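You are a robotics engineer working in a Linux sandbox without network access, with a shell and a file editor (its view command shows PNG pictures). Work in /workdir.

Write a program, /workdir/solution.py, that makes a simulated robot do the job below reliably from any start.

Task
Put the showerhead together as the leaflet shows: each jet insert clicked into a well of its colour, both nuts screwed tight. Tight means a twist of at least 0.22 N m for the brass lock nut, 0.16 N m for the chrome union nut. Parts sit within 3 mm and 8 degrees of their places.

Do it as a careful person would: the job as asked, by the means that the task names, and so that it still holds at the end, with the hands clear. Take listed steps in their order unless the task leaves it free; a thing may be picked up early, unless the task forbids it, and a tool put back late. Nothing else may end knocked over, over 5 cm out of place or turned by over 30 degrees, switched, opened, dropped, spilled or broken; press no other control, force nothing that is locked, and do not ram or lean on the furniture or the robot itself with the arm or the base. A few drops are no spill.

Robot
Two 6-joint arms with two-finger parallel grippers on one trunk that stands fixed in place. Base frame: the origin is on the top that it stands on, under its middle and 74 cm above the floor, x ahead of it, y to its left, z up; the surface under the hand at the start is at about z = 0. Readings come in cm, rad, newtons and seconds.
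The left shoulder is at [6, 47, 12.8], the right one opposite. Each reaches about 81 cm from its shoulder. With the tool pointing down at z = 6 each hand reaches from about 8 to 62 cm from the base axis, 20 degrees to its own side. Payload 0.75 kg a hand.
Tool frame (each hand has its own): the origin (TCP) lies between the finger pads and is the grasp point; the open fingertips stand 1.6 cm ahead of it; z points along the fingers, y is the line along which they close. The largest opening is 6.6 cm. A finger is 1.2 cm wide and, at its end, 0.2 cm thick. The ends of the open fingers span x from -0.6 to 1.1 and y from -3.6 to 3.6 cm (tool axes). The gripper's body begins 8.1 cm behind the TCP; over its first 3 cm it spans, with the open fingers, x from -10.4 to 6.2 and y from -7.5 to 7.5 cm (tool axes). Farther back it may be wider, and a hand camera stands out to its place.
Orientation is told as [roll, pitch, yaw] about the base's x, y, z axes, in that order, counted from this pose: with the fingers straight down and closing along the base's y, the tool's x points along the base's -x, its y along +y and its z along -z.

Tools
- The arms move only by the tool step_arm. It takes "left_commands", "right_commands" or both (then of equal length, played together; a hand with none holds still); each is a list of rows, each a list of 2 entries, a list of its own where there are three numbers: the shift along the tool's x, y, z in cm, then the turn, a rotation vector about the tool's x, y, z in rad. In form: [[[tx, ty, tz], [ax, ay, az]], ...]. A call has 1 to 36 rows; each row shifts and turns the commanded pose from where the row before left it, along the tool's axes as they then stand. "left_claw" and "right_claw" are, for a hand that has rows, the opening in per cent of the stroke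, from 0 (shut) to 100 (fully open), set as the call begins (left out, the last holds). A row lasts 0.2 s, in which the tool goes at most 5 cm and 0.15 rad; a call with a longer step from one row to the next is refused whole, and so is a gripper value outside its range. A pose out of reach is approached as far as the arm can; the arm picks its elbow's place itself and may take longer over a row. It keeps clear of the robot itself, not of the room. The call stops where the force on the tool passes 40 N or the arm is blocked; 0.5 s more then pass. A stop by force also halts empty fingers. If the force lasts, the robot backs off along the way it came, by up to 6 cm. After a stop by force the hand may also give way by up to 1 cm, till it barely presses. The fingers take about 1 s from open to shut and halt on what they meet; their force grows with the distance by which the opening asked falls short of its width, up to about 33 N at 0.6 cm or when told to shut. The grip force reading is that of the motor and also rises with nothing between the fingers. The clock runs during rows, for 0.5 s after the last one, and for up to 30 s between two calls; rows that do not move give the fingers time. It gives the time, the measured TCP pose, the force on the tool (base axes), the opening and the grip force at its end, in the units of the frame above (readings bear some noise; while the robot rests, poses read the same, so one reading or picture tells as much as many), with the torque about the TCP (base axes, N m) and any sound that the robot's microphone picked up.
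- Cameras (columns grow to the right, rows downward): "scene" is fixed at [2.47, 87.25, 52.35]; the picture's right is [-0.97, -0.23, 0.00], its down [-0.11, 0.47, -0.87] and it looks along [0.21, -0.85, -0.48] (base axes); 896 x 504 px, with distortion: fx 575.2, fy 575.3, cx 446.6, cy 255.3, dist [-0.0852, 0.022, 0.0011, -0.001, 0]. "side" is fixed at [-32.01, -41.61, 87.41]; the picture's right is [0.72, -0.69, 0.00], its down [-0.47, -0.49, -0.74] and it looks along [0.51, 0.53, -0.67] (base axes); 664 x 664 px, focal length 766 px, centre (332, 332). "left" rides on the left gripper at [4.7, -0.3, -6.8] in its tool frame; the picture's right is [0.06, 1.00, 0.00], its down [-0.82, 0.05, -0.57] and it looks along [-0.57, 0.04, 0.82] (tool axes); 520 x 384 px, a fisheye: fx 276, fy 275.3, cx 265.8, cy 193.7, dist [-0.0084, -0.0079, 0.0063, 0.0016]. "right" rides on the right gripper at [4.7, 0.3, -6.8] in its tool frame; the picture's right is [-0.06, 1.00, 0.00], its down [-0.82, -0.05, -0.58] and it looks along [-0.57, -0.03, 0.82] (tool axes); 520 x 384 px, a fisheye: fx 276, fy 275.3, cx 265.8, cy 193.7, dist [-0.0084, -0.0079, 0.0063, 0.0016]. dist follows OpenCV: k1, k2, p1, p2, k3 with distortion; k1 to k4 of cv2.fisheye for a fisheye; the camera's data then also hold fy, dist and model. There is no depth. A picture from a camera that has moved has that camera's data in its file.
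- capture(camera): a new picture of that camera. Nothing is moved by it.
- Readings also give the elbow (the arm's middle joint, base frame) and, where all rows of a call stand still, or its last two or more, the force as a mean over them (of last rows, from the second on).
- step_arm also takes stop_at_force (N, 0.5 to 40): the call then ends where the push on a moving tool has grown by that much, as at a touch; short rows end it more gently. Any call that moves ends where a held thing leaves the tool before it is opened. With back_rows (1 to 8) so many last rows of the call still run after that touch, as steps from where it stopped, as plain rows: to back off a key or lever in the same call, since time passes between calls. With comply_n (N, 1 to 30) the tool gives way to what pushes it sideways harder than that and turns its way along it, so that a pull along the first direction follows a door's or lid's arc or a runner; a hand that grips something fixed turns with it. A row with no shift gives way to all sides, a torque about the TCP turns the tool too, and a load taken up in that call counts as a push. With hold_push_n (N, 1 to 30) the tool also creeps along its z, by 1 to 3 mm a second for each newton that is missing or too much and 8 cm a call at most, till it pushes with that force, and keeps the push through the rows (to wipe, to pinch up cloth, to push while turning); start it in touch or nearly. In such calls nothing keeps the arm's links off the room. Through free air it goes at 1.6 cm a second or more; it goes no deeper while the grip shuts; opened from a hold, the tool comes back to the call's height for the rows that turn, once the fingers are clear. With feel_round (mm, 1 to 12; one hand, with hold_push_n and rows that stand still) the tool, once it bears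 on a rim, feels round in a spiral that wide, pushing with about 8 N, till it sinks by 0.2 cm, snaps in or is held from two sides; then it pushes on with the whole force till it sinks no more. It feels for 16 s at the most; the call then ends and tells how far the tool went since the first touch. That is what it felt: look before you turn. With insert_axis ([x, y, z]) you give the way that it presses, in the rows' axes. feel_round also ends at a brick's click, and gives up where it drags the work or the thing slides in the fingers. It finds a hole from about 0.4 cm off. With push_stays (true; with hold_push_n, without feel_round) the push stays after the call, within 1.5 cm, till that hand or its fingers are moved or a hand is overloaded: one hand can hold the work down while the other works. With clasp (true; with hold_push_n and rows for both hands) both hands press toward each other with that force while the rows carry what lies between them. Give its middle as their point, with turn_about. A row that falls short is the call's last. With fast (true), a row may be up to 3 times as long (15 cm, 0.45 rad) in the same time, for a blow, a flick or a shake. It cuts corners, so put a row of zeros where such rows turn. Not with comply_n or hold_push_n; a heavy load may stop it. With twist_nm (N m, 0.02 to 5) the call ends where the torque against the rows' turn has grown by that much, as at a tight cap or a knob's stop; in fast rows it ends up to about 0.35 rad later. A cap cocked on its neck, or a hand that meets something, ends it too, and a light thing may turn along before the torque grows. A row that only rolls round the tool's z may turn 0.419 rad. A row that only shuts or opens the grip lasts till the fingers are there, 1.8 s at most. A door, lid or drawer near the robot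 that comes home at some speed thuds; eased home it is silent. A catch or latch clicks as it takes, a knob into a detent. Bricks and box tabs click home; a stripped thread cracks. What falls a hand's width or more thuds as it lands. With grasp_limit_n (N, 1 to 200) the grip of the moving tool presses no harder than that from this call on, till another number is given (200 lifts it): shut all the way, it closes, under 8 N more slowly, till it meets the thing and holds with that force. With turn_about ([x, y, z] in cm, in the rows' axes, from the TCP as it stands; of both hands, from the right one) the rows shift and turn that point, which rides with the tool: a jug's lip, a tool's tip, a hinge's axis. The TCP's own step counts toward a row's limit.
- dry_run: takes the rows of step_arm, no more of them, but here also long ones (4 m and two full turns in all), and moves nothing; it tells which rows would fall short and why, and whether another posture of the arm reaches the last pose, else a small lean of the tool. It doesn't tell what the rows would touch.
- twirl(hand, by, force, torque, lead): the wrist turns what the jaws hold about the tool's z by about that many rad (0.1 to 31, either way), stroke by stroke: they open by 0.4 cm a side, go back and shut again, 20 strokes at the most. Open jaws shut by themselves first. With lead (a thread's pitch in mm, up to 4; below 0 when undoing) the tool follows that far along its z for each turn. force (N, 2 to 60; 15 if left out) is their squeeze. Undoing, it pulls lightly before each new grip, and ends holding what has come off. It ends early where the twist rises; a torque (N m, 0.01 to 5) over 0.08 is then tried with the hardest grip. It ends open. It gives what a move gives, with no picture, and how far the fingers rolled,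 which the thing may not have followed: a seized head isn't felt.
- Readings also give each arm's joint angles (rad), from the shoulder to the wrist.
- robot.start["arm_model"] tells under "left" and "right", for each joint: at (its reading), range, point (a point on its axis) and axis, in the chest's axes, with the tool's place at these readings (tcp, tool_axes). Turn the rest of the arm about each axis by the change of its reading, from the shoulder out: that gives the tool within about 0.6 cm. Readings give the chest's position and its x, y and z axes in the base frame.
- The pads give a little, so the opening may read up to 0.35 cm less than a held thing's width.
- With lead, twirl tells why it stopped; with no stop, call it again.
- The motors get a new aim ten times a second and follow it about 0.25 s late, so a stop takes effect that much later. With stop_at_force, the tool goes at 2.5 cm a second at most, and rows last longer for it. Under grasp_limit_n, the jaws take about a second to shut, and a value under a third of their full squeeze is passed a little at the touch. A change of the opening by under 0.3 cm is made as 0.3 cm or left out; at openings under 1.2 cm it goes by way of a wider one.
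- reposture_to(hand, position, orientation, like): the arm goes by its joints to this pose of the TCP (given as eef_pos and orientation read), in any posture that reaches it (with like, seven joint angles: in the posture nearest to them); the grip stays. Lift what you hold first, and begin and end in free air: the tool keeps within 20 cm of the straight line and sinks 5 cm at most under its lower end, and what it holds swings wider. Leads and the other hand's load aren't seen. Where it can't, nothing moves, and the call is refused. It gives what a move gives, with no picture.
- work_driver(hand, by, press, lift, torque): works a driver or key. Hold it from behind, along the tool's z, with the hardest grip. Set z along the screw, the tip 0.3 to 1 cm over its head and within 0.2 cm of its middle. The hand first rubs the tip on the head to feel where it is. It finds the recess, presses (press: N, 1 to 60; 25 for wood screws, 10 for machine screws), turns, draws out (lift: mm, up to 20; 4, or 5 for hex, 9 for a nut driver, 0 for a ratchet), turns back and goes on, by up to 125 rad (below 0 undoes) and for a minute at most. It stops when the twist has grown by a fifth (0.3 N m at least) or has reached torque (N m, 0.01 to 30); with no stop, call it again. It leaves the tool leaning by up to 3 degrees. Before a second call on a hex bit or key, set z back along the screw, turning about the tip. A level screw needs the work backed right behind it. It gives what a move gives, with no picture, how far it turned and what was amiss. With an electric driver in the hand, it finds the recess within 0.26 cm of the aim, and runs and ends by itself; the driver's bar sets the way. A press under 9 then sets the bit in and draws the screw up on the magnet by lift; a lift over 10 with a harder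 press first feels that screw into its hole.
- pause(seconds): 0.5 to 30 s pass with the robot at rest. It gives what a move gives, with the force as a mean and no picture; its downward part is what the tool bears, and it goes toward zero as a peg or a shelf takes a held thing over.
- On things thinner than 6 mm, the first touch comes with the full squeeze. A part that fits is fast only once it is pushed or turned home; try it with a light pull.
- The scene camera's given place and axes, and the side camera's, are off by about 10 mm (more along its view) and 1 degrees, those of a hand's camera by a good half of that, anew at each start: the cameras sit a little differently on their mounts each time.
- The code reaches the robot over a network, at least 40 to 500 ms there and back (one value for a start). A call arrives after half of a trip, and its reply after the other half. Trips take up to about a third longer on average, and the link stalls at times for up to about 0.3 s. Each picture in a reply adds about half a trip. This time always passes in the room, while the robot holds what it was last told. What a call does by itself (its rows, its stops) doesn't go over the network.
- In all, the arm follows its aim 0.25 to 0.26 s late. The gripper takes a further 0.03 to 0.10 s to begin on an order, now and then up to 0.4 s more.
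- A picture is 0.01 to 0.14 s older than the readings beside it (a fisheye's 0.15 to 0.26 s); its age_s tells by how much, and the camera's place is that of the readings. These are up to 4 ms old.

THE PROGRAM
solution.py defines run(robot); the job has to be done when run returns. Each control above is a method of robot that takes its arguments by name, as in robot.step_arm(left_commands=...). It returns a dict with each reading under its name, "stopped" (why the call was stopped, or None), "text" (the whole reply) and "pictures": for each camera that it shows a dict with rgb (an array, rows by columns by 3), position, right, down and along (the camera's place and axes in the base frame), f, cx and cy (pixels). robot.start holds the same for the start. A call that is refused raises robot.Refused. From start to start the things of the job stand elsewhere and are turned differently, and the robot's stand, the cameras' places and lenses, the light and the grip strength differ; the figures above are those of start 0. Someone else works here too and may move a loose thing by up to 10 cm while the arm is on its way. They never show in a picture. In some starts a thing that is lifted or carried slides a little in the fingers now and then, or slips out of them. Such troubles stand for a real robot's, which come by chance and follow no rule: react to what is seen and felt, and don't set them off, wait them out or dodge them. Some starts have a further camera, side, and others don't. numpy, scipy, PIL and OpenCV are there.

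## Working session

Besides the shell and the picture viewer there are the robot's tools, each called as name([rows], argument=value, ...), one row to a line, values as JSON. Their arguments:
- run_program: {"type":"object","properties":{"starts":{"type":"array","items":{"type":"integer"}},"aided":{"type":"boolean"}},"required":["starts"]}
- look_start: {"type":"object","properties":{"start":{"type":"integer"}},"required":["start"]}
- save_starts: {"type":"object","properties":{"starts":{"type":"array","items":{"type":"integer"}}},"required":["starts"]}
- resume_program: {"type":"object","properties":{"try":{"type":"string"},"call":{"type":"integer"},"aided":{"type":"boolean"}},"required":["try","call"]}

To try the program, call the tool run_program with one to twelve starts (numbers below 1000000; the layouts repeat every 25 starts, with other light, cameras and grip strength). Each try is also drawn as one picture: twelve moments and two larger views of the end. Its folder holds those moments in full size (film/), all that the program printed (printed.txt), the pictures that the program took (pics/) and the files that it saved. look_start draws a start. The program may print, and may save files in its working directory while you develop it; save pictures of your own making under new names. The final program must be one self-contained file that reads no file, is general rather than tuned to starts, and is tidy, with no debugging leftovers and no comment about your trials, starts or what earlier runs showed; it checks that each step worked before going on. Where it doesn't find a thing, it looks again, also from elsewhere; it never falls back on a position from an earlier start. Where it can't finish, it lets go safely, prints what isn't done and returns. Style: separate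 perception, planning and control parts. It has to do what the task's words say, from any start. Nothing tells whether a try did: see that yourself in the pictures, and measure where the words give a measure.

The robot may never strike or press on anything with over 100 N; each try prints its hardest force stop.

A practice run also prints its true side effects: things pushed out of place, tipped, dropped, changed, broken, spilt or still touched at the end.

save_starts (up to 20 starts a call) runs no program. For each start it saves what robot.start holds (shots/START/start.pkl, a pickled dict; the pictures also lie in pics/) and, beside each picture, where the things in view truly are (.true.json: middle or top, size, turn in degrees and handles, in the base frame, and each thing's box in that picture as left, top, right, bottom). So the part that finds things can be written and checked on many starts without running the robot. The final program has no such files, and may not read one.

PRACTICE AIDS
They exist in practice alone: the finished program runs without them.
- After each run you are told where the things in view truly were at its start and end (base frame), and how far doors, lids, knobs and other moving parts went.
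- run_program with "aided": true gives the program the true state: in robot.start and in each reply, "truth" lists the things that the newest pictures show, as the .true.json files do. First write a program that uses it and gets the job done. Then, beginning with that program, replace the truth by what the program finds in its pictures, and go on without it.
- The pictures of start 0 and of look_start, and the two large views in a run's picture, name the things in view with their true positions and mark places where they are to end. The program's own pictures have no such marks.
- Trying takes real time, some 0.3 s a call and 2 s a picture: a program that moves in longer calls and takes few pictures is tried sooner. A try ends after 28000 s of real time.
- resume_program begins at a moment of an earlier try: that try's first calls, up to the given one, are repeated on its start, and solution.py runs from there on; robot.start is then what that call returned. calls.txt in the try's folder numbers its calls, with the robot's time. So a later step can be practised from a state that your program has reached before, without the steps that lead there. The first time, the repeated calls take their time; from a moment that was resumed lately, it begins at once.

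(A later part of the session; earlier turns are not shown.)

```bash
cd /workdir && cat src/70_handling* src/75_assembly* src/80_job*
```

```text
# =============================================================================
# Control: looking round, and taking and putting down parts
# =============================================================================

# Where to look for the face plate, and from which sides: distance, turn, pitch and roll.
PLATE_SEARCH = ((32.0, 8.0), (32.0, 24.0), (32.0, -8.0), (20.0, 8.0), (44.0, 12.0))
CALIBRATION_VIEWS = {"left": ((19, -70, 0, 0), (19, 70, 10, 0), (19, 0, -25, 0), (19, 0, 10, 22)),
                     "right": ((19, -45, 0, 0), (19, 45, 0, 0), (19, 0, -25, 0), (19, 0, 0, 22))}
SEARCH_VIEWS = ((26, 0), (28, 60), (28, -60), (28, 130, 0), (28, -130, 0))


class Handling:
    """Both arms, of which one works while the other is parked. The builder mounts; the helper passes parts to it."""

    def __init__(self, robot):
        self.builder, self.helper = self.arms = Arm(robot, "left"), Arm(robot, "right")
        self.world = World([arm.model.shoulder for arm in self.arms])
        self.at_work = list(self.arms)

    def go(self, arm, posture, opening=None):
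        """Takes an arm to a posture by a clear way."""
        for other in self.at_work:
            if other is not arm:
                self.travel(other, parking_place(other.model))
        self.at_work = [arm]
        self.travel(arm, posture, opening)

    def travel(self, arm, posture, opening=None):
        points = hand_points(round(max(arm.opening, opening or 0.0), 1))
        if arm.load is not None:
            points = np.vstack([points, apply(arm.load.hold, arm.load.shape.surface)])
        way = None if posture is None else route(arm.model, Space(self.world), arm.joints, posture, points)
        if way is None:
            raise Blocked(f"the {arm.side} arm has no clear way")
        arrived = arm.travel(way, 1.0 if arm.load is None else 0.7, opening=opening, rest=1)
        self.check_grip(arm)
        if not arrived:
            raise Blocked(f"the {arm.side} arm was stopped on its way")

    def finish(self):
        """Puts down what is still held, and takes the hands clear."""
        for arm in self.arms:
            with contextlib.suppress(Trouble):
                if arm.load is not None:
                    self.put_down(arm)
            with contextlib.suppress(Trouble):
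                if arm.load is not None:
                    arm.lower(arm.pose, np.arange(-0.5, -30.0, -0.5))
                    arm.open(min(arm.opening + 1.6, FULL_OPENING))
                    self.lift(arm, 3.5)
            with contextlib.suppress(Trouble):
                if arm in self.at_work:
                    self.travel(arm, parking_place(arm.model))

    def look_at(self, arm, target, sides):
        """A view of the target from the first of these sides where the hand has room."""
        space, points = Space(self.world), hand_points(FULL_OPENING)
        for posture in (viewpoint(arm.model, target, *side) for side in sides):
            if posture is not None and space.gap(apply(arm.model.tool(posture), points)) > 1.2:
                with contextlib.suppress(Blocked):
                    self.go(arm, posture, None if arm.load else FULL_OPENING)
                    return arm.look()
        raise Blocked(f"the {arm.side} hand has no room to look")

    def calibrate(self):
        """Finds the kit, and with it each arm's errors."""
        calibration = Calibration()
        for arm in self.arms:
            for (x, y), turn in zip(PLATE_SEARCH * 2, itertools.cycle((0, 30, -30))):
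                target = np.array([x, y, WELL_TOP]) if self.world.kit is None else self.world.kit.stem(WELL_TOP)
                view = self.look_at(arm, target, [(25, turn, 15)])
                if calibration.add_fingers(view) and calibration.add_kit(view):
                    break
            else:
                raise Trouble(f"the {arm.side} hand's camera does not show the face plate")
            self.world.kit = calibration.kit
            for distance, turn, pitch, roll in CALIBRATION_VIEWS[arm.side]:
                for extra in (0, 15, -15):
                    side = (distance + abs(extra) / 5, turn + extra, pitch, roll)
                    if calibration.add_kit(self.look_at(arm, calibration.kit.stem(WELL_TOP), [side])):
                        break

    def search(self, shapes, most_looks):
        """Looks round until none of these shapes is missing: at the ground, and for inserts also at the face plate."""
        for count in range(most_looks):
            missing = set(shapes) & set(self.world.missing())
            if not missing:
                return
            turn = 0 if count < 12 else (35, -35, 0)[count % 3]
            with contextlib.suppress(Trouble):
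                if count >= 12 and count % 4 == 0 and missing & set(INSERTS.values()):
                    self.world.scan_plate(self.look_at(self.builder, self.world.kit.stem(WELL_TOP), [(19, 2 * turn, 15)]))
                else:
                    arm, spot = next_look(self.world, self.arms, self.at_work)
                    self.world.count_look(spot)
                    self.world.update(self.look_at(arm, spot, [(26, turn), *SEARCH_VIEWS]))

    def look_closely(self, part):
        """Makes sure of how a part lies or leans, by a near view of its top."""
        middle = part.shape.middle(part.pose)
        arm = self.builder if flat_distance(middle, self.builder.model.shoulder) < 54 else self.helper
        facing = bearing(-part.pose[:3, 2]) - bearing(middle - arm.model.shoulder)
        sides = [(distance, np.degrees(wrapped(facing + aside)), -10) for distance in (15, 17.5)
                 for aside in (0.0, 0.6, -0.6, np.pi, 1.2, -1.2)]
        seen = self.world.inspect(self.look_at(arm, middle, sides + [(24, 0)]), part)
        if seen is not None:
            self.world.replace(seen, seen._replace(sure=True))

    def choose(self, shapes, failed):
        """The part of one of these shapes that is easiest to take, and how to take it."""
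        for _ in range(6):
            self.search(shapes, 40)
            parts = [part for shape in shapes for part in self.world.found(shape)[:self.world.left_to_mount(shape)]]
            doubtful = [part for part in parts if tilt_of(part.pose) > 3.0 and not part.sure]
            if not doubtful:
                break
            for part in doubtful:
                self.look_closely(part)
        plans, models = [], [arm.model for arm in self.arms]
        for part in sorted(parts, key=lambda part: tilt_of(part.pose)):
            grasp = Planner(self.world, self.builder.model, part, failed).best_grasp(models, part.pose)
            plans += [] if grasp is None else [(part, grasp)]
            if grasp is not None and grasp.cost < 0.3:
                break
        if not plans:
            for part in parts:
                self.look_closely(part)
            raise Trouble("it cannot be taken where it lies" if parts else "it is not to be found")
        return min(plans, key=lambda plan: plan[1].cost)

    def fetch(self, shapes):
        """Gets a part of one of these shapes into the builder's hand, in a hold from above."""
        failed = []
        for _ in range(14):
            for arm in self.arms:
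                if arm.load is not None and (arm is self.helper or not upright(arm.load.hold)):
                    self.put_down(arm)
            if self.builder.load is not None:
                return
            part, grasp = self.choose(shapes, failed)
            try:
                self.take(self.builder if grasp.model is self.builder.model else self.helper, part, grasp)
            except Trouble as trouble:
                print(f"{part.shape.name}: {trouble}")
                failed.append(grasp.tool)
        raise Trouble("it could not be taken")

    def take(self, arm, part, grasp):
        """Takes a part up, by a near look at where it is."""
        shape = part.shape
        self.go(arm, arm.model.readings_for(backed_off(grasp.tool, grasp.hover)), grasp.opening)
        view = arm.look()
        seen = self.world.inspect(view, part)
        self.world.update(view)
        if seen is None or moved(part, seen):
            raise Trouble("it is not where it was")
        tool = tool_for(grasp.hold, seen.pose, grasp.tool[:3, :3])
        if not self.close_in(arm, tool):
            arm.move(backed_off(tool, grasp.hover), SLOW)
            raise Trouble("the fingers do not get round it")
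        if shape is WASHER and seen.level < self.world.kit.place[2] + BOARD_TOP + 0.3:
            arm.lower(tool, (-0.1, -0.2, -0.3, -0.4), 3.0)
            arm.relax()
        hold = inverse(arm.pose) @ seen.pose
        arm.shut(GRIPS[shape].force)
        if not fits_between(Load(shape, hold), arm.opening):
            arm.open(grasp.opening)
            arm.move(backed_off(tool, grasp.hover), SLOW)
            raise Trouble("the fingers missed it")
        self.world.clear(seen)
        arm.load = Load(shape, shifted(hold, [0.0, -shape.middle(hold)[1], 0.0]))
        self.lift(arm, 3.5)
        self.check_hold(arm)

    @staticmethod
    def close_in(arm, tool):
        """Brings the open fingers round a part, along their length; tells whether they got there freely."""
        for distance, pace in ((0.7, SLOW), (0.3, CREEP), (0.0, CREEP)):
            if not arm.move(backed_off(tool, distance), pace) or -arm.force @ tool[:3, 2] > 10.0:
                return False
        return np.linalg.norm(arm.settle(apply(tool, FINGERTIP), FINGERTIP, (0.1, 0.15))) < 0.4

    def lift(self, arm, height):
        start = arm.pose
        arm.move(shifted(start, 0.5 * UP), 2 * CREEP)
        arm.travel(raised(arm.model, arm.joints, start[2, 3] + height)[-1:], SLOW, rest=1)
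        self.check_grip(arm)

    def check_grip(self, arm):
        if arm.load is not None and not fits_between(arm.load, arm.opening):
            self.world.look_again(arm.pose[:3, 3] * [1, 1, 0])
            name, arm.load = arm.load.shape.name, None
            raise Trouble(f"the {name} slipped out of the fingers")

    def check_hold(self, arm, least_slip=0.0):
        """Sees how the part now lies in the fingers."""
        self.check_grip(arm)
        hold, share = (None, 0.0) if askew(arm.load.hold) else fit_held(arm.look(), *arm.load)
        if share > 0.3 and np.linalg.norm((hold - arm.load.hold)[:3, 3]) >= least_slip:
            arm.load = arm.load._replace(hold=hold)
        return arm.load.hold

    def put_down(self, arm):
        """Lets go of the held part on a free spot, standing if that can be."""
        shape, hold = arm.load
        planner = Planner(self.world, self.builder.model, Part(shape, arm.pose @ hold))
        placing = planner.placing(arm.model, hold) or planner.any_placing(arm.model, hold)
        if placing is None:
            raise Trouble(f"there is no room to put down the {shape.name}")
        self.go(arm, arm.model.readings_for(shifted(placing.tool, 1.5 * UP)))
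        level, hold = shape.lowest(placing.rest), self.check_hold(arm)
        tool = lowered(placing.tool, arm.load, level)
        arm.move(shifted(tool, 0.7 * UP), SLOW / 2)
        arm.lower(tool, (0.35, 0.1, -0.1, -0.3), 3.5)
        self.check_grip(arm)
        arm.open(min(arm.opening + 1.6, FULL_OPENING))
        self.lift(arm, 3.5)
        part = Part(shape, placing.rest, level)
        self.world.loose.append(part)
        if tilt_of(tool @ hold) > 5.0:
            self.world.inspect(self.look_at(arm, shape.middle(part.pose), [(17, turn) for turn in (0, 60, -60)]), part)
# =============================================================================
# Control: mounting the parts
# =============================================================================

# The twist that a nut needs, in N m, and its thread's pitch.
THREADS = {LOCK_NUT: (0.22, 0.14), UNION_NUT: (0.16, 0.16)}
# How far the wrist turns a nut in one stroke, and how far it twists a part to and fro that sticks; in rad.
STROKE, SWAY = 4.8, 0.4
# Where to try a part in turn, as shifts from where its place is seen to be.
TRIALS = [np.zeros(3)] * 2 + [size * heading(np.radians(turn)) for size, turns in ((0.15, (0, 180, 90, 270)), (0.28, (45, 225, 135, 315)))
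                              for turn in turns]


class Assembly(Handling):
    """Builds the showerhead up on its face plate."""

    def __init__(self, robot):
        super().__init__(robot)
        self.stack, self.plate_in_doubt = None, False

    def prepare(self):
        self.calibrate()
        self.stack = Stack(self.world.kit)
        self.search(PARTS_LIST, 24)
        self.stack.measure(self.look_at_stack(WELL_TOP))

    def look_at_stack(self, height, turn=0):
        """Two slanting views of the plate's axis at this height, from both sides of a turn."""
        arm, target = self.builder, apply(self.stack.pose, height * UP)
        nearer = np.sign(wrapped(bearing(-arm.pose[:3, 0]) - bearing(target - arm.model.shoulder))) or 1.0
        return [self.look_at(arm, target, [(distance, turn + side * 50, -10) for distance in (16, 18, 20, 22)])
                for side in (nearer, -nearer)]

    def mount(self):
        """Mounts the part in the builder's hand, and sees that it is home."""
        arm, shape = self.builder, self.builder.load.shape
        if self.plate_in_doubt:
            self.stack.measure(self.look_at_stack(SEATS[shape].entry + 3.0))
        yaw, self.plate_in_doubt = mounting_yaw(arm.model, self.stack, shape), True
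        self.go(arm, arm.model.readings_for(self.tool_over_place(SEATS[shape].entry + 1.3, yaw)))
        self.set_in(yaw)
        if shape in INSERTS.values():
            self.click_in(shape, yaw)
        else:
            arm.open(arm.opening + GRIPS[shape].width / 2.5)
        if shape in THREADS:
            self.screw_on(shape)
        self.lift(arm, 3.5)
        self.confirm(shape)

    def tool_over_place(self, height, yaw, shift=0.0):
        """The tool pose that has the foot of the builder's load at this height over its place."""
        shape, hold = self.builder.load
        return tool_for(hold, shifted(self.stack.target(shape, height), shift), tool_axes(yaw))

    def set_in(self, yaw):
        """Lowers the held part onto its place, until it rests there. Rubber only slides on while it is twisted."""
        arm, shape = self.builder, self.builder.load.shape
        seat, sway = SEATS[shape], 0.0 if shape in INSERTS.values() else SWAY
        for shift in TRIALS:
            foot = self.check_hold(arm)[:3, 3]
            tool = self.tool_over_place(0.0, yaw, shift)
            for height in (0.8, 0.5, 0.25):
                arm.move(shifted(tool, (seat.entry + height) * UP), CREEP)
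            arm.settle(apply(tool, foot) + (seat.entry + 0.25) * UP, foot, (0.08, 0.2))
            arm.lower(tool, descent(seat), sway=sway * (shape is WASHER))
            if self.height_of_load() > seat.rest + 0.22 and shape is not WASHER:
                arm.push(10.0)
                arm.lower(tool, [height for height in descent(seat) if height < self.height_of_load() - 0.2], 8.0, sway)
            self.check_hold(arm, least_slip=0.35)
            if self.height_of_load() < seat.rest + 0.25:
                return
            arm.relax()
            arm.move(self.tool_over_place(seat.entry + 1.3, yaw), SLOW / 2, rest=1)
        raise Trouble("it does not go onto its place")

    def height_of_load(self):
        return apply(inverse(self.stack.pose), (self.builder.pose @ self.builder.load.hold)[:3, 3])[2]

    def click_in(self, shape, yaw):
        """Presses the insert that rests in its well until it clicks: held at first, and then with shut fingertips."""
        arm, snaps = self.builder, self.builder.snaps
        self.press(snaps, 26.0)
        arm.open(arm.opening + 1.0)
        if arm.snaps > snaps:
            return
        top = self.stack.target(shape, SEATS[shape].rest + shape.height)[:3, 3]
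        tool = frame(top - tool_axes(yaw) @ FINGERTIP, tool_axes(yaw))
        arm.move(shifted(tool, 1.0 * UP), SLOW / 2)
        arm.step([STILL] * 5, 0.6)
        arm.move(shifted(tool, 0.4 * UP), CREEP)
        arm.settle(top + 0.4 * UP, FINGERTIP, (0.12, 0.2))
        arm.lower(tool, (0.1, -0.15, -0.4, -0.6))
        self.press(snaps, 31.0)
        arm.relax()

    def press(self, snaps, most):
        """Presses down ever harder, until one more snap is heard or the force has grown to most."""
        arm = self.builder
        for _ in range(7):
            if arm.snaps > snaps or arm.force[2] > most or not arm.push(min(max(arm.force[2], 8.0) + 9.0, most + 5.0)):
                return

    def screw_on(self, shape):
        """Turns the nut that rests on its thread, stroke by stroke, until it is tight."""
        arm, (needed, pitch), seat = self.builder, THREADS[shape], SEATS[shape]
        height, nearly_tight, free = seat.rest, False, []
        for _ in range(16):
            height = self.grip_nut(shape, height)
            if nearly_tight:
                twist = self.tighten(1.55 * needed, np.median(free))
                nearly_tight = twist > 0.65 * needed
                if twist > 1.25 * needed:
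                    arm.open(arm.opening + 1.3)
                    return
            else:
                nearly_tight = not self.turn_nut(pitch, free)
            arm.open(arm.opening + 1.3)
        raise Trouble("it does not get tight")

    def grip_nut(self, shape, height):
        """Grips the nut round the wrist's own axis, with the wrist turned back; gives the nut's height."""
        arm = self.builder
        arm.travel([np.r_[arm.joints[:5], STROKE / 2]], 1.25, rest=1)
        fit = self.stack.sight([arm.look()], shape, height)
        if fit.share > 0.4:
            height = float(np.clip(fit.pose[2, 3] - self.stack.pose[2, 3], SEATS[shape].home, SEATS[shape].rest + 0.3))
        foot = (fit.pose if fit.share > 0.4 else self.stack.target(shape, height))[:3, 3]
        tips = np.r_[foot[:2], self.stack.pose[2, 3] + height + GRIPS[shape].tips]
        axes = turn_onto(arm.pose[:3, 2], -UP) @ arm.pose[:3, :3]
        arm.move(frame(tips + FINGERTIP[2] * UP, axes), CREEP)
        arm.settle(tips, FINGERTIP * UP, (0.08, 0.12))
        arm.shut(GRIPS[shape].force)
        return height

    def turn_nut(self, pitch, free):
        """One stroke, sinking with the thread; tells whether it ran freely to its end, and notes the twist of that."""
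        arm, start = self.builder, self.builder.joints
        end = arm.model.readings_for(shifted(arm.pose, -(0.04 + pitch * STROKE / (2 * np.pi)) * UP), start, slack=True)
        for quarter in np.array_split(np.linspace(start, end - [0, 0, 0, 0, 0, STROKE], 49)[1:], 4):
            if not arm.follow(quarter, twist_nm=0.1):
                free += [0.1] * (not free)
                return False
            free.append(arm.twist)
        return True

    def tighten(self, goal, free):
        """Turns on in small steps until the twist beyond that of a free run reaches goal; gives the most that it did."""
        arm, most = self.builder, 0.0
        for step in range(36):
            arm.command([arm.aim - [0, 0, 0, 0, 0, 0.04]])
            most = max(most, arm.twist - free)
            if most >= goal or (step > 12 and most < 0.4 * goal):
                break
        return most

    def confirm(self, shape):
        """Sees that the part just mounted is at its place, and where the plate now is."""
        home = SEATS[shape].home
        self.world.mounted.append(Part(shape, self.stack.target(shape, home)))
        for turn, least in ((0, 0.4), (35, 0.4), (-35, 0.3)):
            views = self.look_at_stack(home + shape.height / 2, turn)
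            fit = self.stack.sight(views, shape, home)
            if fit.share < least or not self.stack.seats(shape, fit.pose):
                fit = self.stack.sight_astray(views, shape)
            if fit.share > least and self.stack.seats(shape, fit.pose):
                self.stack.add(shape)
                self.plate_in_doubt = not self.stack.measure(views)
                return
            if fit.share > 0.55:
                break
        self.world.mounted.pop()
        if fit.share > least:
            self.world.loose.append(Part(shape, fit.pose, shape.lowest(fit.pose), sure=True))
        raise Trouble("it sits crooked" if fit.share > least else "it is not seen at its place")
# =============================================================================
# The job
# =============================================================================

def mount_next(assembly):
    """Mounts the part that is next in the leaflet's order, the inserts in any order; tells whether that worked."""
    left = assembly.world.to_mount()
    shapes = [shape for shape in INSERTS.values() if shape in left] or left[:1]
    for _ in range(5):
        try:
            assembly.fetch(shapes)
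            assembly.mount()
            return True
        except Trouble as trouble:
            print(f"{' or '.join(shape.name for shape in shapes)}: {trouble}")
    return False


def build(assembly):
    while assembly.world.to_mount() and mount_next(assembly):
        pass


def run(robot):
    assembly = Assembly(robot)
    try:
        assembly.prepare()
        build(assembly)
    except Trouble as trouble:
        print(trouble)
    assembly.finish()
    left = [shape.name for shape in assembly.world.to_mount()]
    print("Not mounted: " + ", ".join(left) if left else "The showerhead is put together.")
```

```bash
cd /workdir && cat src/45_parts* src/47_stack*
```

```text
# =============================================================================
# Perception: finding the loose parts
# =============================================================================

# How a part lies is sure once one of its ends has been seen from near by.
NEAR = 19.0
Part = namedtuple("Part", "shape pose level score distance sure", defaults=(0.0, 0.56, 2 * NEAR, False))


def tilt_of(pose):
    return angle_between(pose[:3, 2], UP)


def moved(part, seen):
    """Whether a part is seen too far from where it was taken to be for a plan to hold."""
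    return (flat_distance(part.shape.middle(part.pose), part.shape.middle(seen.pose)) > 0.8
            or angle_between(part.pose[:3, 2], seen.pose[:3, 2]) > 12.0)


def worth(part):
    """A sighting counts the more, the better it fits, the nearer it was made and the surer it is."""
    return part.score - part.distance / 100 + 0.2 * part.sure


def likeness(view, shape, pose):
    """How well the picture's colours agree with the part at this pose, and how much of it is in view; 0 to 1 each."""
    middle, local = shape.middle(pose), inverse(pose)
    span = np.linspace(-1, 1, 36) * (np.hypot(shape.radius, shape.height / 2) + 0.3)
    points = middle + np.stack(np.meshgrid(span, span), -1) @ turn_onto(UP, middle - view.eye)[:, :2].T
    eye = apply(local, view.eye)
    paints = shape.paints[shape.cast(eye, unit(apply(local, points) - eye).reshape(-1, 3))[0]].reshape(36, 36)
    seen = view.shows(points) & (cv2.dilate((paints != "").astype(np.uint8), np.ones((5, 5))) > 0)
    in_view = np.mean(seen[paints != ""])
    body, dark, rest = seen & (paints == shape.colour), seen & (paints == "dark"), seen & (paints != "dark")
    if body.sum() < 15 or rest.sum() < 15:
        return 0.0, in_view
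    pixels = view.project(points)
    hue, saturation, value = (view.sample(image, pixels) for image in (view.hue, view.saturation, view.value))
    if shape.colour not in COLOURS:
        darkness = np.percentile(value[dark], 30) / np.median(value[rest]) if dark.sum() > 5 else float("dark" in shape.paints)
        vivid = np.mean((saturation[body] > 0.55) & (value[body] > 0.25) & (hue[body] < 170))
        return float(np.clip(2.2 - 2.5 * darkness, 0, 1) * np.clip(1.5 - 2 * vivid, 0, 1)), in_view
    low, high, least = COLOURS[shape.colour]
    contrast = view.sample(view.rgb, pixels) @ CONTRAST[shape.colour]
    strong = np.maximum((contrast / max(np.percentile(contrast[body], 75), 10.0) - 0.45) / 0.3,
                        (saturation / max(np.percentile(saturation[body], 75), 1.2 * least) - 0.6) / 0.25)
    painted = np.clip(strong, 0, 1) * (hue > low - 4) * (hue < high + 4) * (saturation > 0.7 * least)
    blur = np.linalg.norm(middle - view.eye) / view.focal[0] / (span[1] - span[0])
    misses = cv2.GaussianBlur((paints == shape.colour).astype(float), (0, 0), blur) - painted
    misses = cv2.GaussianBlur(misses * seen, (0, 0), 1.0)
    return float(np.clip(1.1 - 1.5 * (misses ** 2).sum() / body.sum(), 0, 1.1) / 1.1), in_view


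def slide(view, shape, pose, span):
    """Slides the part's outline over the picture, level and by up to span; gives the best edge match and its pose."""
    outline = shape.outline(view, pose)
    if len(outline.points) < 12:
        return 0.0, pose
    outline = Outline(*(column[::len(column) // 120 + 1] for column in outline))
    pixels, normals = view.normals(outline)
    middle = shape.middle(pose)
    steps = np.linspace(-span, span, 15)
    shifts = np.stack(np.meshgrid(steps, steps, [0.0]), -1).reshape(-1, 3)
    moved = pixels + (view.project(middle + shifts) - view.project(middle))[:, None]
    width = max(1.0, 0.6 * (steps[1] - steps[0]) * view.focal[0] / np.linalg.norm(middle - view.eye))
    fall = view.sample(view.rgb, moved - width * normals) - view.sample(view.rgb, moved + width * normals)
    strength = np.where(outline.contrasts.any(1), np.einsum("snc,nc->sn", fall, outline.contrasts),
                        0.35 * np.sqrt(np.einsum("snc,snc->sn", fall, fall)))
    scores = np.tanh(strength / 12).mean(1)
    return scores.max(), shifted(pose, shifts[scores.argmax()])


def fit_resting(view, shape, pose, level, reaches=(5, 3, 3, 2)):
    """Fits a part that rests on a level; one that stands or lies flat keeps to that."""
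    tilt = min(shape.tilts, key=lambda tilt: abs(tilt - tilt_of(pose)))
    leans = 0 < tilt < 60

    def doubts(pose):
        keeps = pose[:2, 2] / 0.01 if tilt in (0, 180) else [np.radians(tilt_of(pose) - tilt) / (0.3 if leans else 0.04)]
        return np.r_[(shape.lowest(pose) - level) / 0.15, keeps]

    fit = align([view], shape.outline, pose, reaches, doubts)
    agreement, in_view = likeness(view, shape, fit.pose)
    score = np.sqrt(fit.share) * agreement if shape.colour in COLOURS else fit.share * agreement
    score *= min(1.0, fit.matched / 40) * min(1.0, in_view / (0.75 if shape.radius < 3 else 0.45))
    sight = shape.middle(fit.pose) - view.eye
    distance = float(np.linalg.norm(sight))
    return Part(shape, fit.pose, level, score * (1.0 if tilt == 0 else 0.95), distance,
                distance < NEAR and abs(sight @ fit.pose[:3, 2]) > 0.35 * distance)


def refit(view, part):
    """A known part, fitted anew near where it was."""
    again = fit_resting(view, part.shape, slide(view, part.shape, part.pose, 0.8)[1], part.level)
    return again._replace(sure=again.sure or (part.sure and not moved(part, again)))


def fit_held(view, shape, hold):
    """A held part's pose in the tool's frame, and how well it fits. It may have slid and turned between the pads."""
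    def fit_from(x, z, turn):
        guess = shifted(frame(FINGERTIP, rotation([0.0, turn, 0.0])) @ frame(-FINGERTIP) @ hold, [x, 0.0, z])

        def doubts(pose):
            now = inverse(view.tool) @ pose
            miss = shape.middle(now) - shape.middle(guess) * [1, 0, 1]
            return np.r_[miss / [0.2, 0.05, 0.2 if z or turn else 0.1], now[1, 2] / 0.02,
                         cross(now[:3, 2], guess[:3, 2])[1] / (0.15 if turn else 0.025)]

        fit = align([view], shape.outline, view.tool @ guess, (8, 5, 3, 2, 2), doubts)
        chance = max(0.1, 1.4 / np.sqrt(fit.matched + 1))
        return inverse(view.tool) @ fit.pose, fit.share - chance * any((x, z, turn))

    slips = [(0.0, 0.0, 0.0), (0.0, 0.5, 0.0), (0.0, -0.5, 0.0), (0.5, 0.0, 0.0), (-0.5, 0.0, 0.0), (0.5, 0.5, 0.0),
             (-0.5, 0.5, 0.0), *((0.0, 0.0, turn) for turn in (-0.45, -0.15, 0.15, 0.45))]
    return max(itertools.starmap(fit_from, slips), key=lambda result: result[1])


def resting_poses(view, shape, pixel, level, tilt):
    """Poses at which a part with this tilt would show at the pixel."""
    count = 1 if tilt % 180 == 0 else 6 if tilt < 60 else 12
    for yaw in np.arange(count) * 2 * np.pi / count:
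        pose = frame(axes=rotation(UP * yaw) @ rotation([0.0, np.radians(tilt), 0.0]))
        middle = shape.middle(pose)
        yield shifted(pose, view.on_level(pixel, level + middle[2] - shape.lowest(pose)) - middle)


def levels_at(kit, view, shape, pixel):
    """The heights of what a part that shows at this pixel may rest on."""
    levels = {float(kit.ground(view.on_level(pixel, 1.5), margin)) for margin in (-1.5, 1.5)}
    if shape is WASHER and flat_distance(view.on_level(pixel, PEG_TOP), kit.peg()) < 3.0:
        levels.add(kit.place[2] + PEG_TOP)
    if flat_distance(view.on_level(pixel, WELL_TOP + 1.0), kit.stem()) < PLATE_RADIUS + 1.0:
        levels = {kit.place[2] + WELL_TOP, kit.place[2] + WELL_FLOOR + 0.15}
    return levels


def borne(kit, part):
    """Whether the ground under a part can be at the part's level."""
    off_board = kit.off_board(part.shape.middle(part.pose))
    if part.level > kit.place[2] + BOARD_TOP / 2:
        return off_board < 0.5
    return off_board > (-0.5 if 3.0 < tilt_of(part.pose) < 60.0 else 0.4)


def identify(kit, view, shapes, pixel):
    """The part that best explains what the picture shows at a pixel; or None."""
    fits = []
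    for standing in (True, False):
        for shape in shapes:
            span = 0.7 if shape.colour in COLOURS else 0.9 + 0.25 * shape.radius
            guesses = [(*slide(view, shape, pose, span), level)
                       for tilt in (shape.tilts[:1] if standing else shape.tilts[1:])
                       for level in levels_at(kit, view, shape, pixel)
                       for pose in resting_poses(view, shape, pixel, level, tilt)]
            guesses.sort(key=lambda guess: -guess[0])
            found = [fit_resting(view, shape, pose, level) for match, pose, level in guesses[:4] if match > 0.3]
            fits += [fit if borne(kit, fit) else fit._replace(score=0.7 * fit.score) for fit in found]
        if any(fit.score > 0.8 for fit in fits):
            break
    return max(fits, key=lambda fit: fit.score, default=None)


class Chart:
    """What a view shows of the work area, seen from straight above."""

    PITCH = 0.25
    GRID = np.stack(np.meshgrid(np.arange(*WORK_AREA[0], PITCH), np.arange(*WORK_AREA[1], PITCH), [BOARD_TOP]), -1)[:, :, 0]

    def __init__(self, view, kit):
        self.view, self.kit, self.points = view, kit, apply(kit.pose, self.GRID)
        self.pixels = view.project(self.points)
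        sights = self.points - view.eye
        self.seen = view.shows(self.points) & (np.linalg.norm(sights, axis=-1) < 40) & (unit(sights)[..., 2] < -0.55)
        self.off_board = kit.off_board(self.points)

    def hide(self, pillars):
        """Leaves out what is taken up by these pillars or lies behind them."""
        hidden = np.zeros(self.view.value.shape, np.float32)
        for x, y, radius, top in pillars:
            heights = np.array([0.0, top / 2, top]).clip(0.0, self.view.eye[2] - 1.0)
            rings = [x, y, 0.0] + (radius + 0.25) * circle(16) + heights[:, None, None] * UP
            cv2.fillConvexPoly(hidden, cv2.convexHull(np.rint(self.view.project(rings.reshape(-1, 3))).astype(np.int32)), 1)
        self.seen &= self.view.sample(hidden, self.pixels) < 0.5

    def shows(self, point):
        """Whether the spot behind this point, as the camera sees it, is in the chart and not left out."""
        behind = self.view.on_level(self.view.project(point), self.points[0, 0, 2])
        column, row = np.rint((apply(inverse(self.kit.pose), behind)[:2] - WORK_AREA[:, 0]) / self.PITCH).astype(int)
        return 0 <= row < self.seen.shape[0] and 0 <= column < self.seen.shape[1] and self.seen[row, column]

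    def painted(self, colours):
        mask = np.any([self.view.mask(colour) for colour in colours], axis=0)
        return self.seen & (self.view.sample(mask.astype(np.float32), self.pixels) > 0.5)

    def strange(self):
        """Where the picture looks unlike the board or the table that would be there, shadows apart."""
        shades = np.log(self.view.sample(self.view.rgb, self.pixels) + 12)
        strange = np.zeros(self.seen.shape, bool)
        for ground, usual in ((self.off_board < -0.6, self.painted(["blue"])), (self.off_board > 0.8, self.seen)):
            usual = ground & usual
            change = shades - (np.median(shades[usual], axis=0) if usual.sum() > 100 else 0.0)
            light = change.mean(-1)
            strange |= ground & ((np.ptp(change, axis=-1) > 0.3) | (light < -0.6) | (light > 0.3))
        coloured = self.painted(["green", "orange", "red", "brass"]).astype(np.uint8)
        return strange & self.seen & (cv2.dilate(coloured, np.ones((7, 7))) == 0)

    def blobs(self, mask, radius, least):
        """Pixels at the middles of patches of about this radius that stand alone, the clearest first."""
        reach = int((1.3 * radius + 2.0) / self.PITCH)
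        distance = self.PITCH * np.hypot(*np.meshgrid(*[np.arange(-reach, reach + 1)] * 2))
        inside = np.clip(1.3 - distance / radius, 0, 1)
        around = np.abs(distance - (reach - 1.5) * self.PITCH) < 0.4
        answer = cv2.filter2D(mask.astype(np.float32), -1, (inside / inside.sum() - around / around.sum()).astype(np.float32))
        peaks = (answer > least) & (answer == cv2.dilate(answer, np.ones((9, 9))))
        return self.pixels[peaks][np.argsort(-answer[peaks])][:8]


class World:
    """What is known of the table: the kit, the loose parts, the mounted ones, and how often each spot was seen."""

    FOUND = 0.55

    def __init__(self, shoulders):
        self.fixed = np.array([*ROBOT_PILLARS, *((x, y, *size) for x, y, _ in shoulders for size in ARM_BASE)])
        self.kit, self.loose, self.mounted = None, [], []
        self.looks = np.zeros(Chart.GRID.shape[:2])

    def pillars(self, parts=None):
        """Pillars (x, y, radius, top) round the robot, the kit with what is mounted on it, and the loose parts."""
        parts = self.mounted + (self.loose if parts is None else parts)
        return np.vstack([self.fixed] + ([] if self.kit is None else [self.kit.pillars()])
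                         + [part.shape.pillars(part.pose) for part in parts])

    def found(self, shape):
        return sorted((part for part in self.loose if part.shape is shape and part.score > self.FOUND),
                      key=lambda part: -part.score)

    def left_to_mount(self, shape):
        return PARTS_LIST.count(shape) - sum(part.shape is shape for part in self.mounted)

    def to_mount(self):
        return [shape for shape in dict.fromkeys(PARTS_LIST) if self.left_to_mount(shape)]

    def missing(self):
        return [shape for shape in PARTS_LIST if len(self.found(shape)) < self.left_to_mount(shape)]

    def surplus(self, part):
        """Whether all parts of this one's shape are accounted for by better sightings."""
        return sum(other.score > part.score for other in self.found(part.shape)) >= self.left_to_mount(part.shape)

    def forget(self, part):
        self.loose = [other for other in self.loose if other is not part]

    def replace(self, part, other):
        self.forget(part)
        self.loose.append(other)

    def rivals(self, part):
        """The loose parts that are taken to be where this one is."""
        middle = part.shape.middle(part.pose)
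        return [other for other in self.loose
                if flat_distance(other.shape.middle(other.pose), middle) < 0.7 * (other.shape.radius + part.shape.radius)]

    def clear(self, part):
        for other in self.rivals(part):
            self.forget(other)

    def recognise(self, view, shapes, pixel):
        return identify(self.kit, view, [shape for shape in shapes if self.left_to_mount(shape)], pixel)

    def inspect(self, view, part):
        """The part as a near view shows it; None, and it is forgotten, where it is not there."""
        pixel = view.project(part.shape.middle(part.pose))
        again = refit(view, part)
        if again.score < 0.8 or tilt_of(again.pose) > 3.0 or len(levels_at(self.kit, view, part.shape, pixel)) > 1:
            again = max(filter(None, [again, self.recognise(view, [part.shape], pixel)]), key=worth)
        self.forget(part)
        if again.score < 0.45:
            self.look_again(part.pose[:3, 3])
            return None
        self.clear(again)
        self.loose.append(again._replace(score=max(again.score, self.FOUND + 0.01)))
        return self.loose[-1]

    def around(self, point, radius):
        return np.linalg.norm(apply(self.kit.pose, Chart.GRID) - point, axis=-1) < radius

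    def count_look(self, spot):
        """Counts the ground round a spot as half seen, whether or not a view can show it."""
        self.looks = self.looks + 0.5 * self.around(spot, 15.0)

    def look_again(self, near):
        """Counts the ground round a point as unseen, and all else as seen once."""
        self.looks = np.where(self.around(near, 13.0), 0.0, 1.0)

    def note(self, part):
        """Takes up a sighting in place of worse ones of the same spot."""
        better = [other for other in self.rivals(part) if worth(other) > worth(part) and not self.surplus(other)]
        if part.score > self.FOUND and not better:
            self.clear(part)
            self.loose.append(part)

    def update(self, view):
        """Checks the known parts against a view, and takes up what else it shows."""
        chart = Chart(view, self.kit)
        self.looks = self.looks + chart.seen
        chart.hide(self.pillars([]))
        for part in list(self.loose):
            if not chart.shows(part.shape.middle(part.pose)):
                continue
            again, in_full_view = refit(view, part), likeness(view, part.shape, part.pose)[1] > 0.9
            agrees = again.score > np.clip(part.score - 0.1, self.FOUND, 0.8)
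            settled = (agrees or not in_full_view) and not self.surplus(part)
            if again.score < 0.3 and in_full_view:
                self.forget(part)
                self.loose += [part._replace(score=part.score / 2)] * bool(part.score > self.FOUND)
            self.note(again)
            if settled:
                chart.hide(part.shape.pillars((again if again.score > 0.3 else part).pose))
        self.scan(chart, SEARCHES)

    def scan_plate(self, view):
        """Takes up the inserts that a view shows lying loose on the face plate."""
        chart = Chart(view, self.kit)
        chart.hide(np.vstack([self.kit.pillars()[:1]] + [part.shape.pillars(part.pose) for part in self.mounted]))
        self.scan(chart, [([shape], (colour,), 1.3, 0.3) for colour, shape in INSERTS.items()])

    def scan(self, chart, searches):
        view = chart.view
        for shapes, colours, radius, least in searches:
            for pixel in chart.blobs(chart.painted(colours) if colours else chart.strange(), radius, least):
                part = self.recognise(view, shapes, pixel) if chart.shows(view.on_level(pixel, 1.0)) else None
                if part is not None and part.score > self.FOUND:
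                    self.note(part)
                    chart.hide(part.shape.pillars(part.pose))


# What to look for: shapes, the colours of their patches (none: unlike the ground), and the patches' radius and fill.
SEARCHES = (([DISC, SHELL], (), 6.0, 0.3), ([INSERTS["green"]], ("green",), 1.3, 0.3),
            ([INSERTS["orange"], LOCK_NUT, SWIVEL], ("orange", "brass"), 1.5, 0.3), ([STRAINER], ("red",), 1.2, 0.15),
            ([WASHER, UNION_NUT], (), 1.6, 0.2))
# =============================================================================
# Perception: the face plate and what is mounted on it
# =============================================================================

# Heights of a part's foot: where it first meets what guides it, where it comes to rest, and where it ends up.
Seat = namedtuple("Seat", "entry rest home")
SEATS = {**{shape: Seat(WELL_TOP, 1.55, 1.45) for shape in INSERTS.values()},
         DISC: Seat(STEM_TOP, 3.37, 3.37), SHELL: Seat(4.75, 2.0, 2.0), WASHER: Seat(STEM_TOP, 6.7, 6.7),
         LOCK_NUT: Seat(STEM_TOP, 7.5, 7.2), STRAINER: Seat(9.8, 9.3, 9.3), SWIVEL: Seat(10.7, 9.55, 9.55),
         UNION_NUT: Seat(13.95, 9.35, 8.9)}


class Stack:
    """The face plate, which has some play in its holder, and the parts on it by their places in its frame."""

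    def __init__(self, kit):
        self.kit, self.pose, self.parts, self.empty_wells = kit, kit.pose, [], list(range(6))

    def free_well(self, shape):
        return next((k for k in self.empty_wells if shape is INSERTS[self.kit.colours[k]]), None)

    def place(self, shape):
        """Where the next part of this shape is to end up, in the plate's frame."""
        well, height = self.free_well(shape), SEATS[shape].home
        return height * UP if well is None else Kit.well_layout(height)[well]

    def target(self, shape, height):
        """The pose of the next part of this shape when its foot is at this height over its place."""
        return frame(apply(self.pose, [*self.place(shape)[:2], height]))

    def add(self, shape):
        self.parts.append((shape, self.place(shape)))
        self.empty_wells = [k for k in self.empty_wells if k != self.free_well(shape)]

    @staticmethod
    def bare_outline(shape, view, pose):
        """A mounted part's outline, without what is sunk into a well or into the lock nut."""
        outline = shape.outline(view, pose)
        x, y, z = apply(inverse(pose), outline.points).T
        bare = np.hypot(x, y) < 0.8 if shape is STRAINER else z > (0.7 if shape in (*INSERTS.values(), SWIVEL) else -1.0)
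        return Outline(*(column[bare] for column in outline))

    def outline(self, view, pose):
        """What shows best where the plate is: its wells and inserts, later its stem's top, last the lock nut."""
        shapes = [shape for shape, _ in self.parts]
        guides = [LOCK_NUT] if LOCK_NUT in shapes else [] if DISC in shapes else INSERTS.values()
        return joined([self.bare_outline(shape, view, pose @ frame(place)) for shape, place in self.parts if shape in guides]
                      + [self.kit.wells_outline(view, pose, self.empty_wells)] * (LOCK_NUT not in shapes))

    def measure(self, views):
        """Takes up where the views show the plate; tells whether they do show it."""
        def doubts(pose):
            return difference(pose, self.kit.pose) / [0.5, 0.5, 0.05, 0.002, 0.002, 0.05]

        fit = max((align(views, self.outline, guess, (8, 5, 3, 2), doubts) for guess in (self.pose, self.kit.pose)),
                  key=lambda fit: fit.share)
        if fit.share > 0.45:
            self.pose = fit.pose
        return fit.share > 0.45

    def sight(self, views, shape, height):
        """The fit of the next part of this shape, near its place and at about this height."""
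        target = self.target(shape, height)
        fits = [align(views, functools.partial(self.bare_outline, shape), shifted(target, rise * UP), (6, 4, 3, 2),
                      lambda pose: np.r_[(pose[:2, 3] - target[:2, 3]) / 0.3, pose[:2, 2] / 0.1])
                for rise in (0.0, 0.45, -0.45, 0.9)]
        return max(fits, key=lambda fit: fit.share - 0.05 * abs(fit.pose[2, 3] - target[2, 3]))

    def seats(self, shape, pose):
        """Whether the next part of this shape is at its place when it has this pose."""
        miss = pose[:3, 3] - self.target(shape, SEATS[shape].home)[:3, 3]
        return np.hypot(*miss[:2]) < 0.5 and abs(miss[2]) < 0.3 and tilt_of(pose) < 7.0

    def sight_astray(self, views, shape):
        """The fit of the next part of this shape where it may sit crooked or too high over its place."""
        seat, fits = SEATS[shape], []
        leans = [np.zeros(3)] + [tilt * heading(k * np.pi / 3) for tilt in (0.35, 0.75) for k in range(6)]
        for lean, height in itertools.product(leans, (seat.rest + 0.3, seat.entry - 0.5, seat.entry)):
            middle = shape.middle(self.target(shape, height)) + 0.45 * cross(lean, UP)
            guess = frame(middle - rotation(lean) @ UP * shape.height / 2, rotation(lean))
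            fits.append(align(views, shape.outline, guess, (8, 5, 3, 2), lambda pose: (shape.middle(pose) - middle) / 0.5))
        return max(fits, key=lambda fit: fit.share)
```

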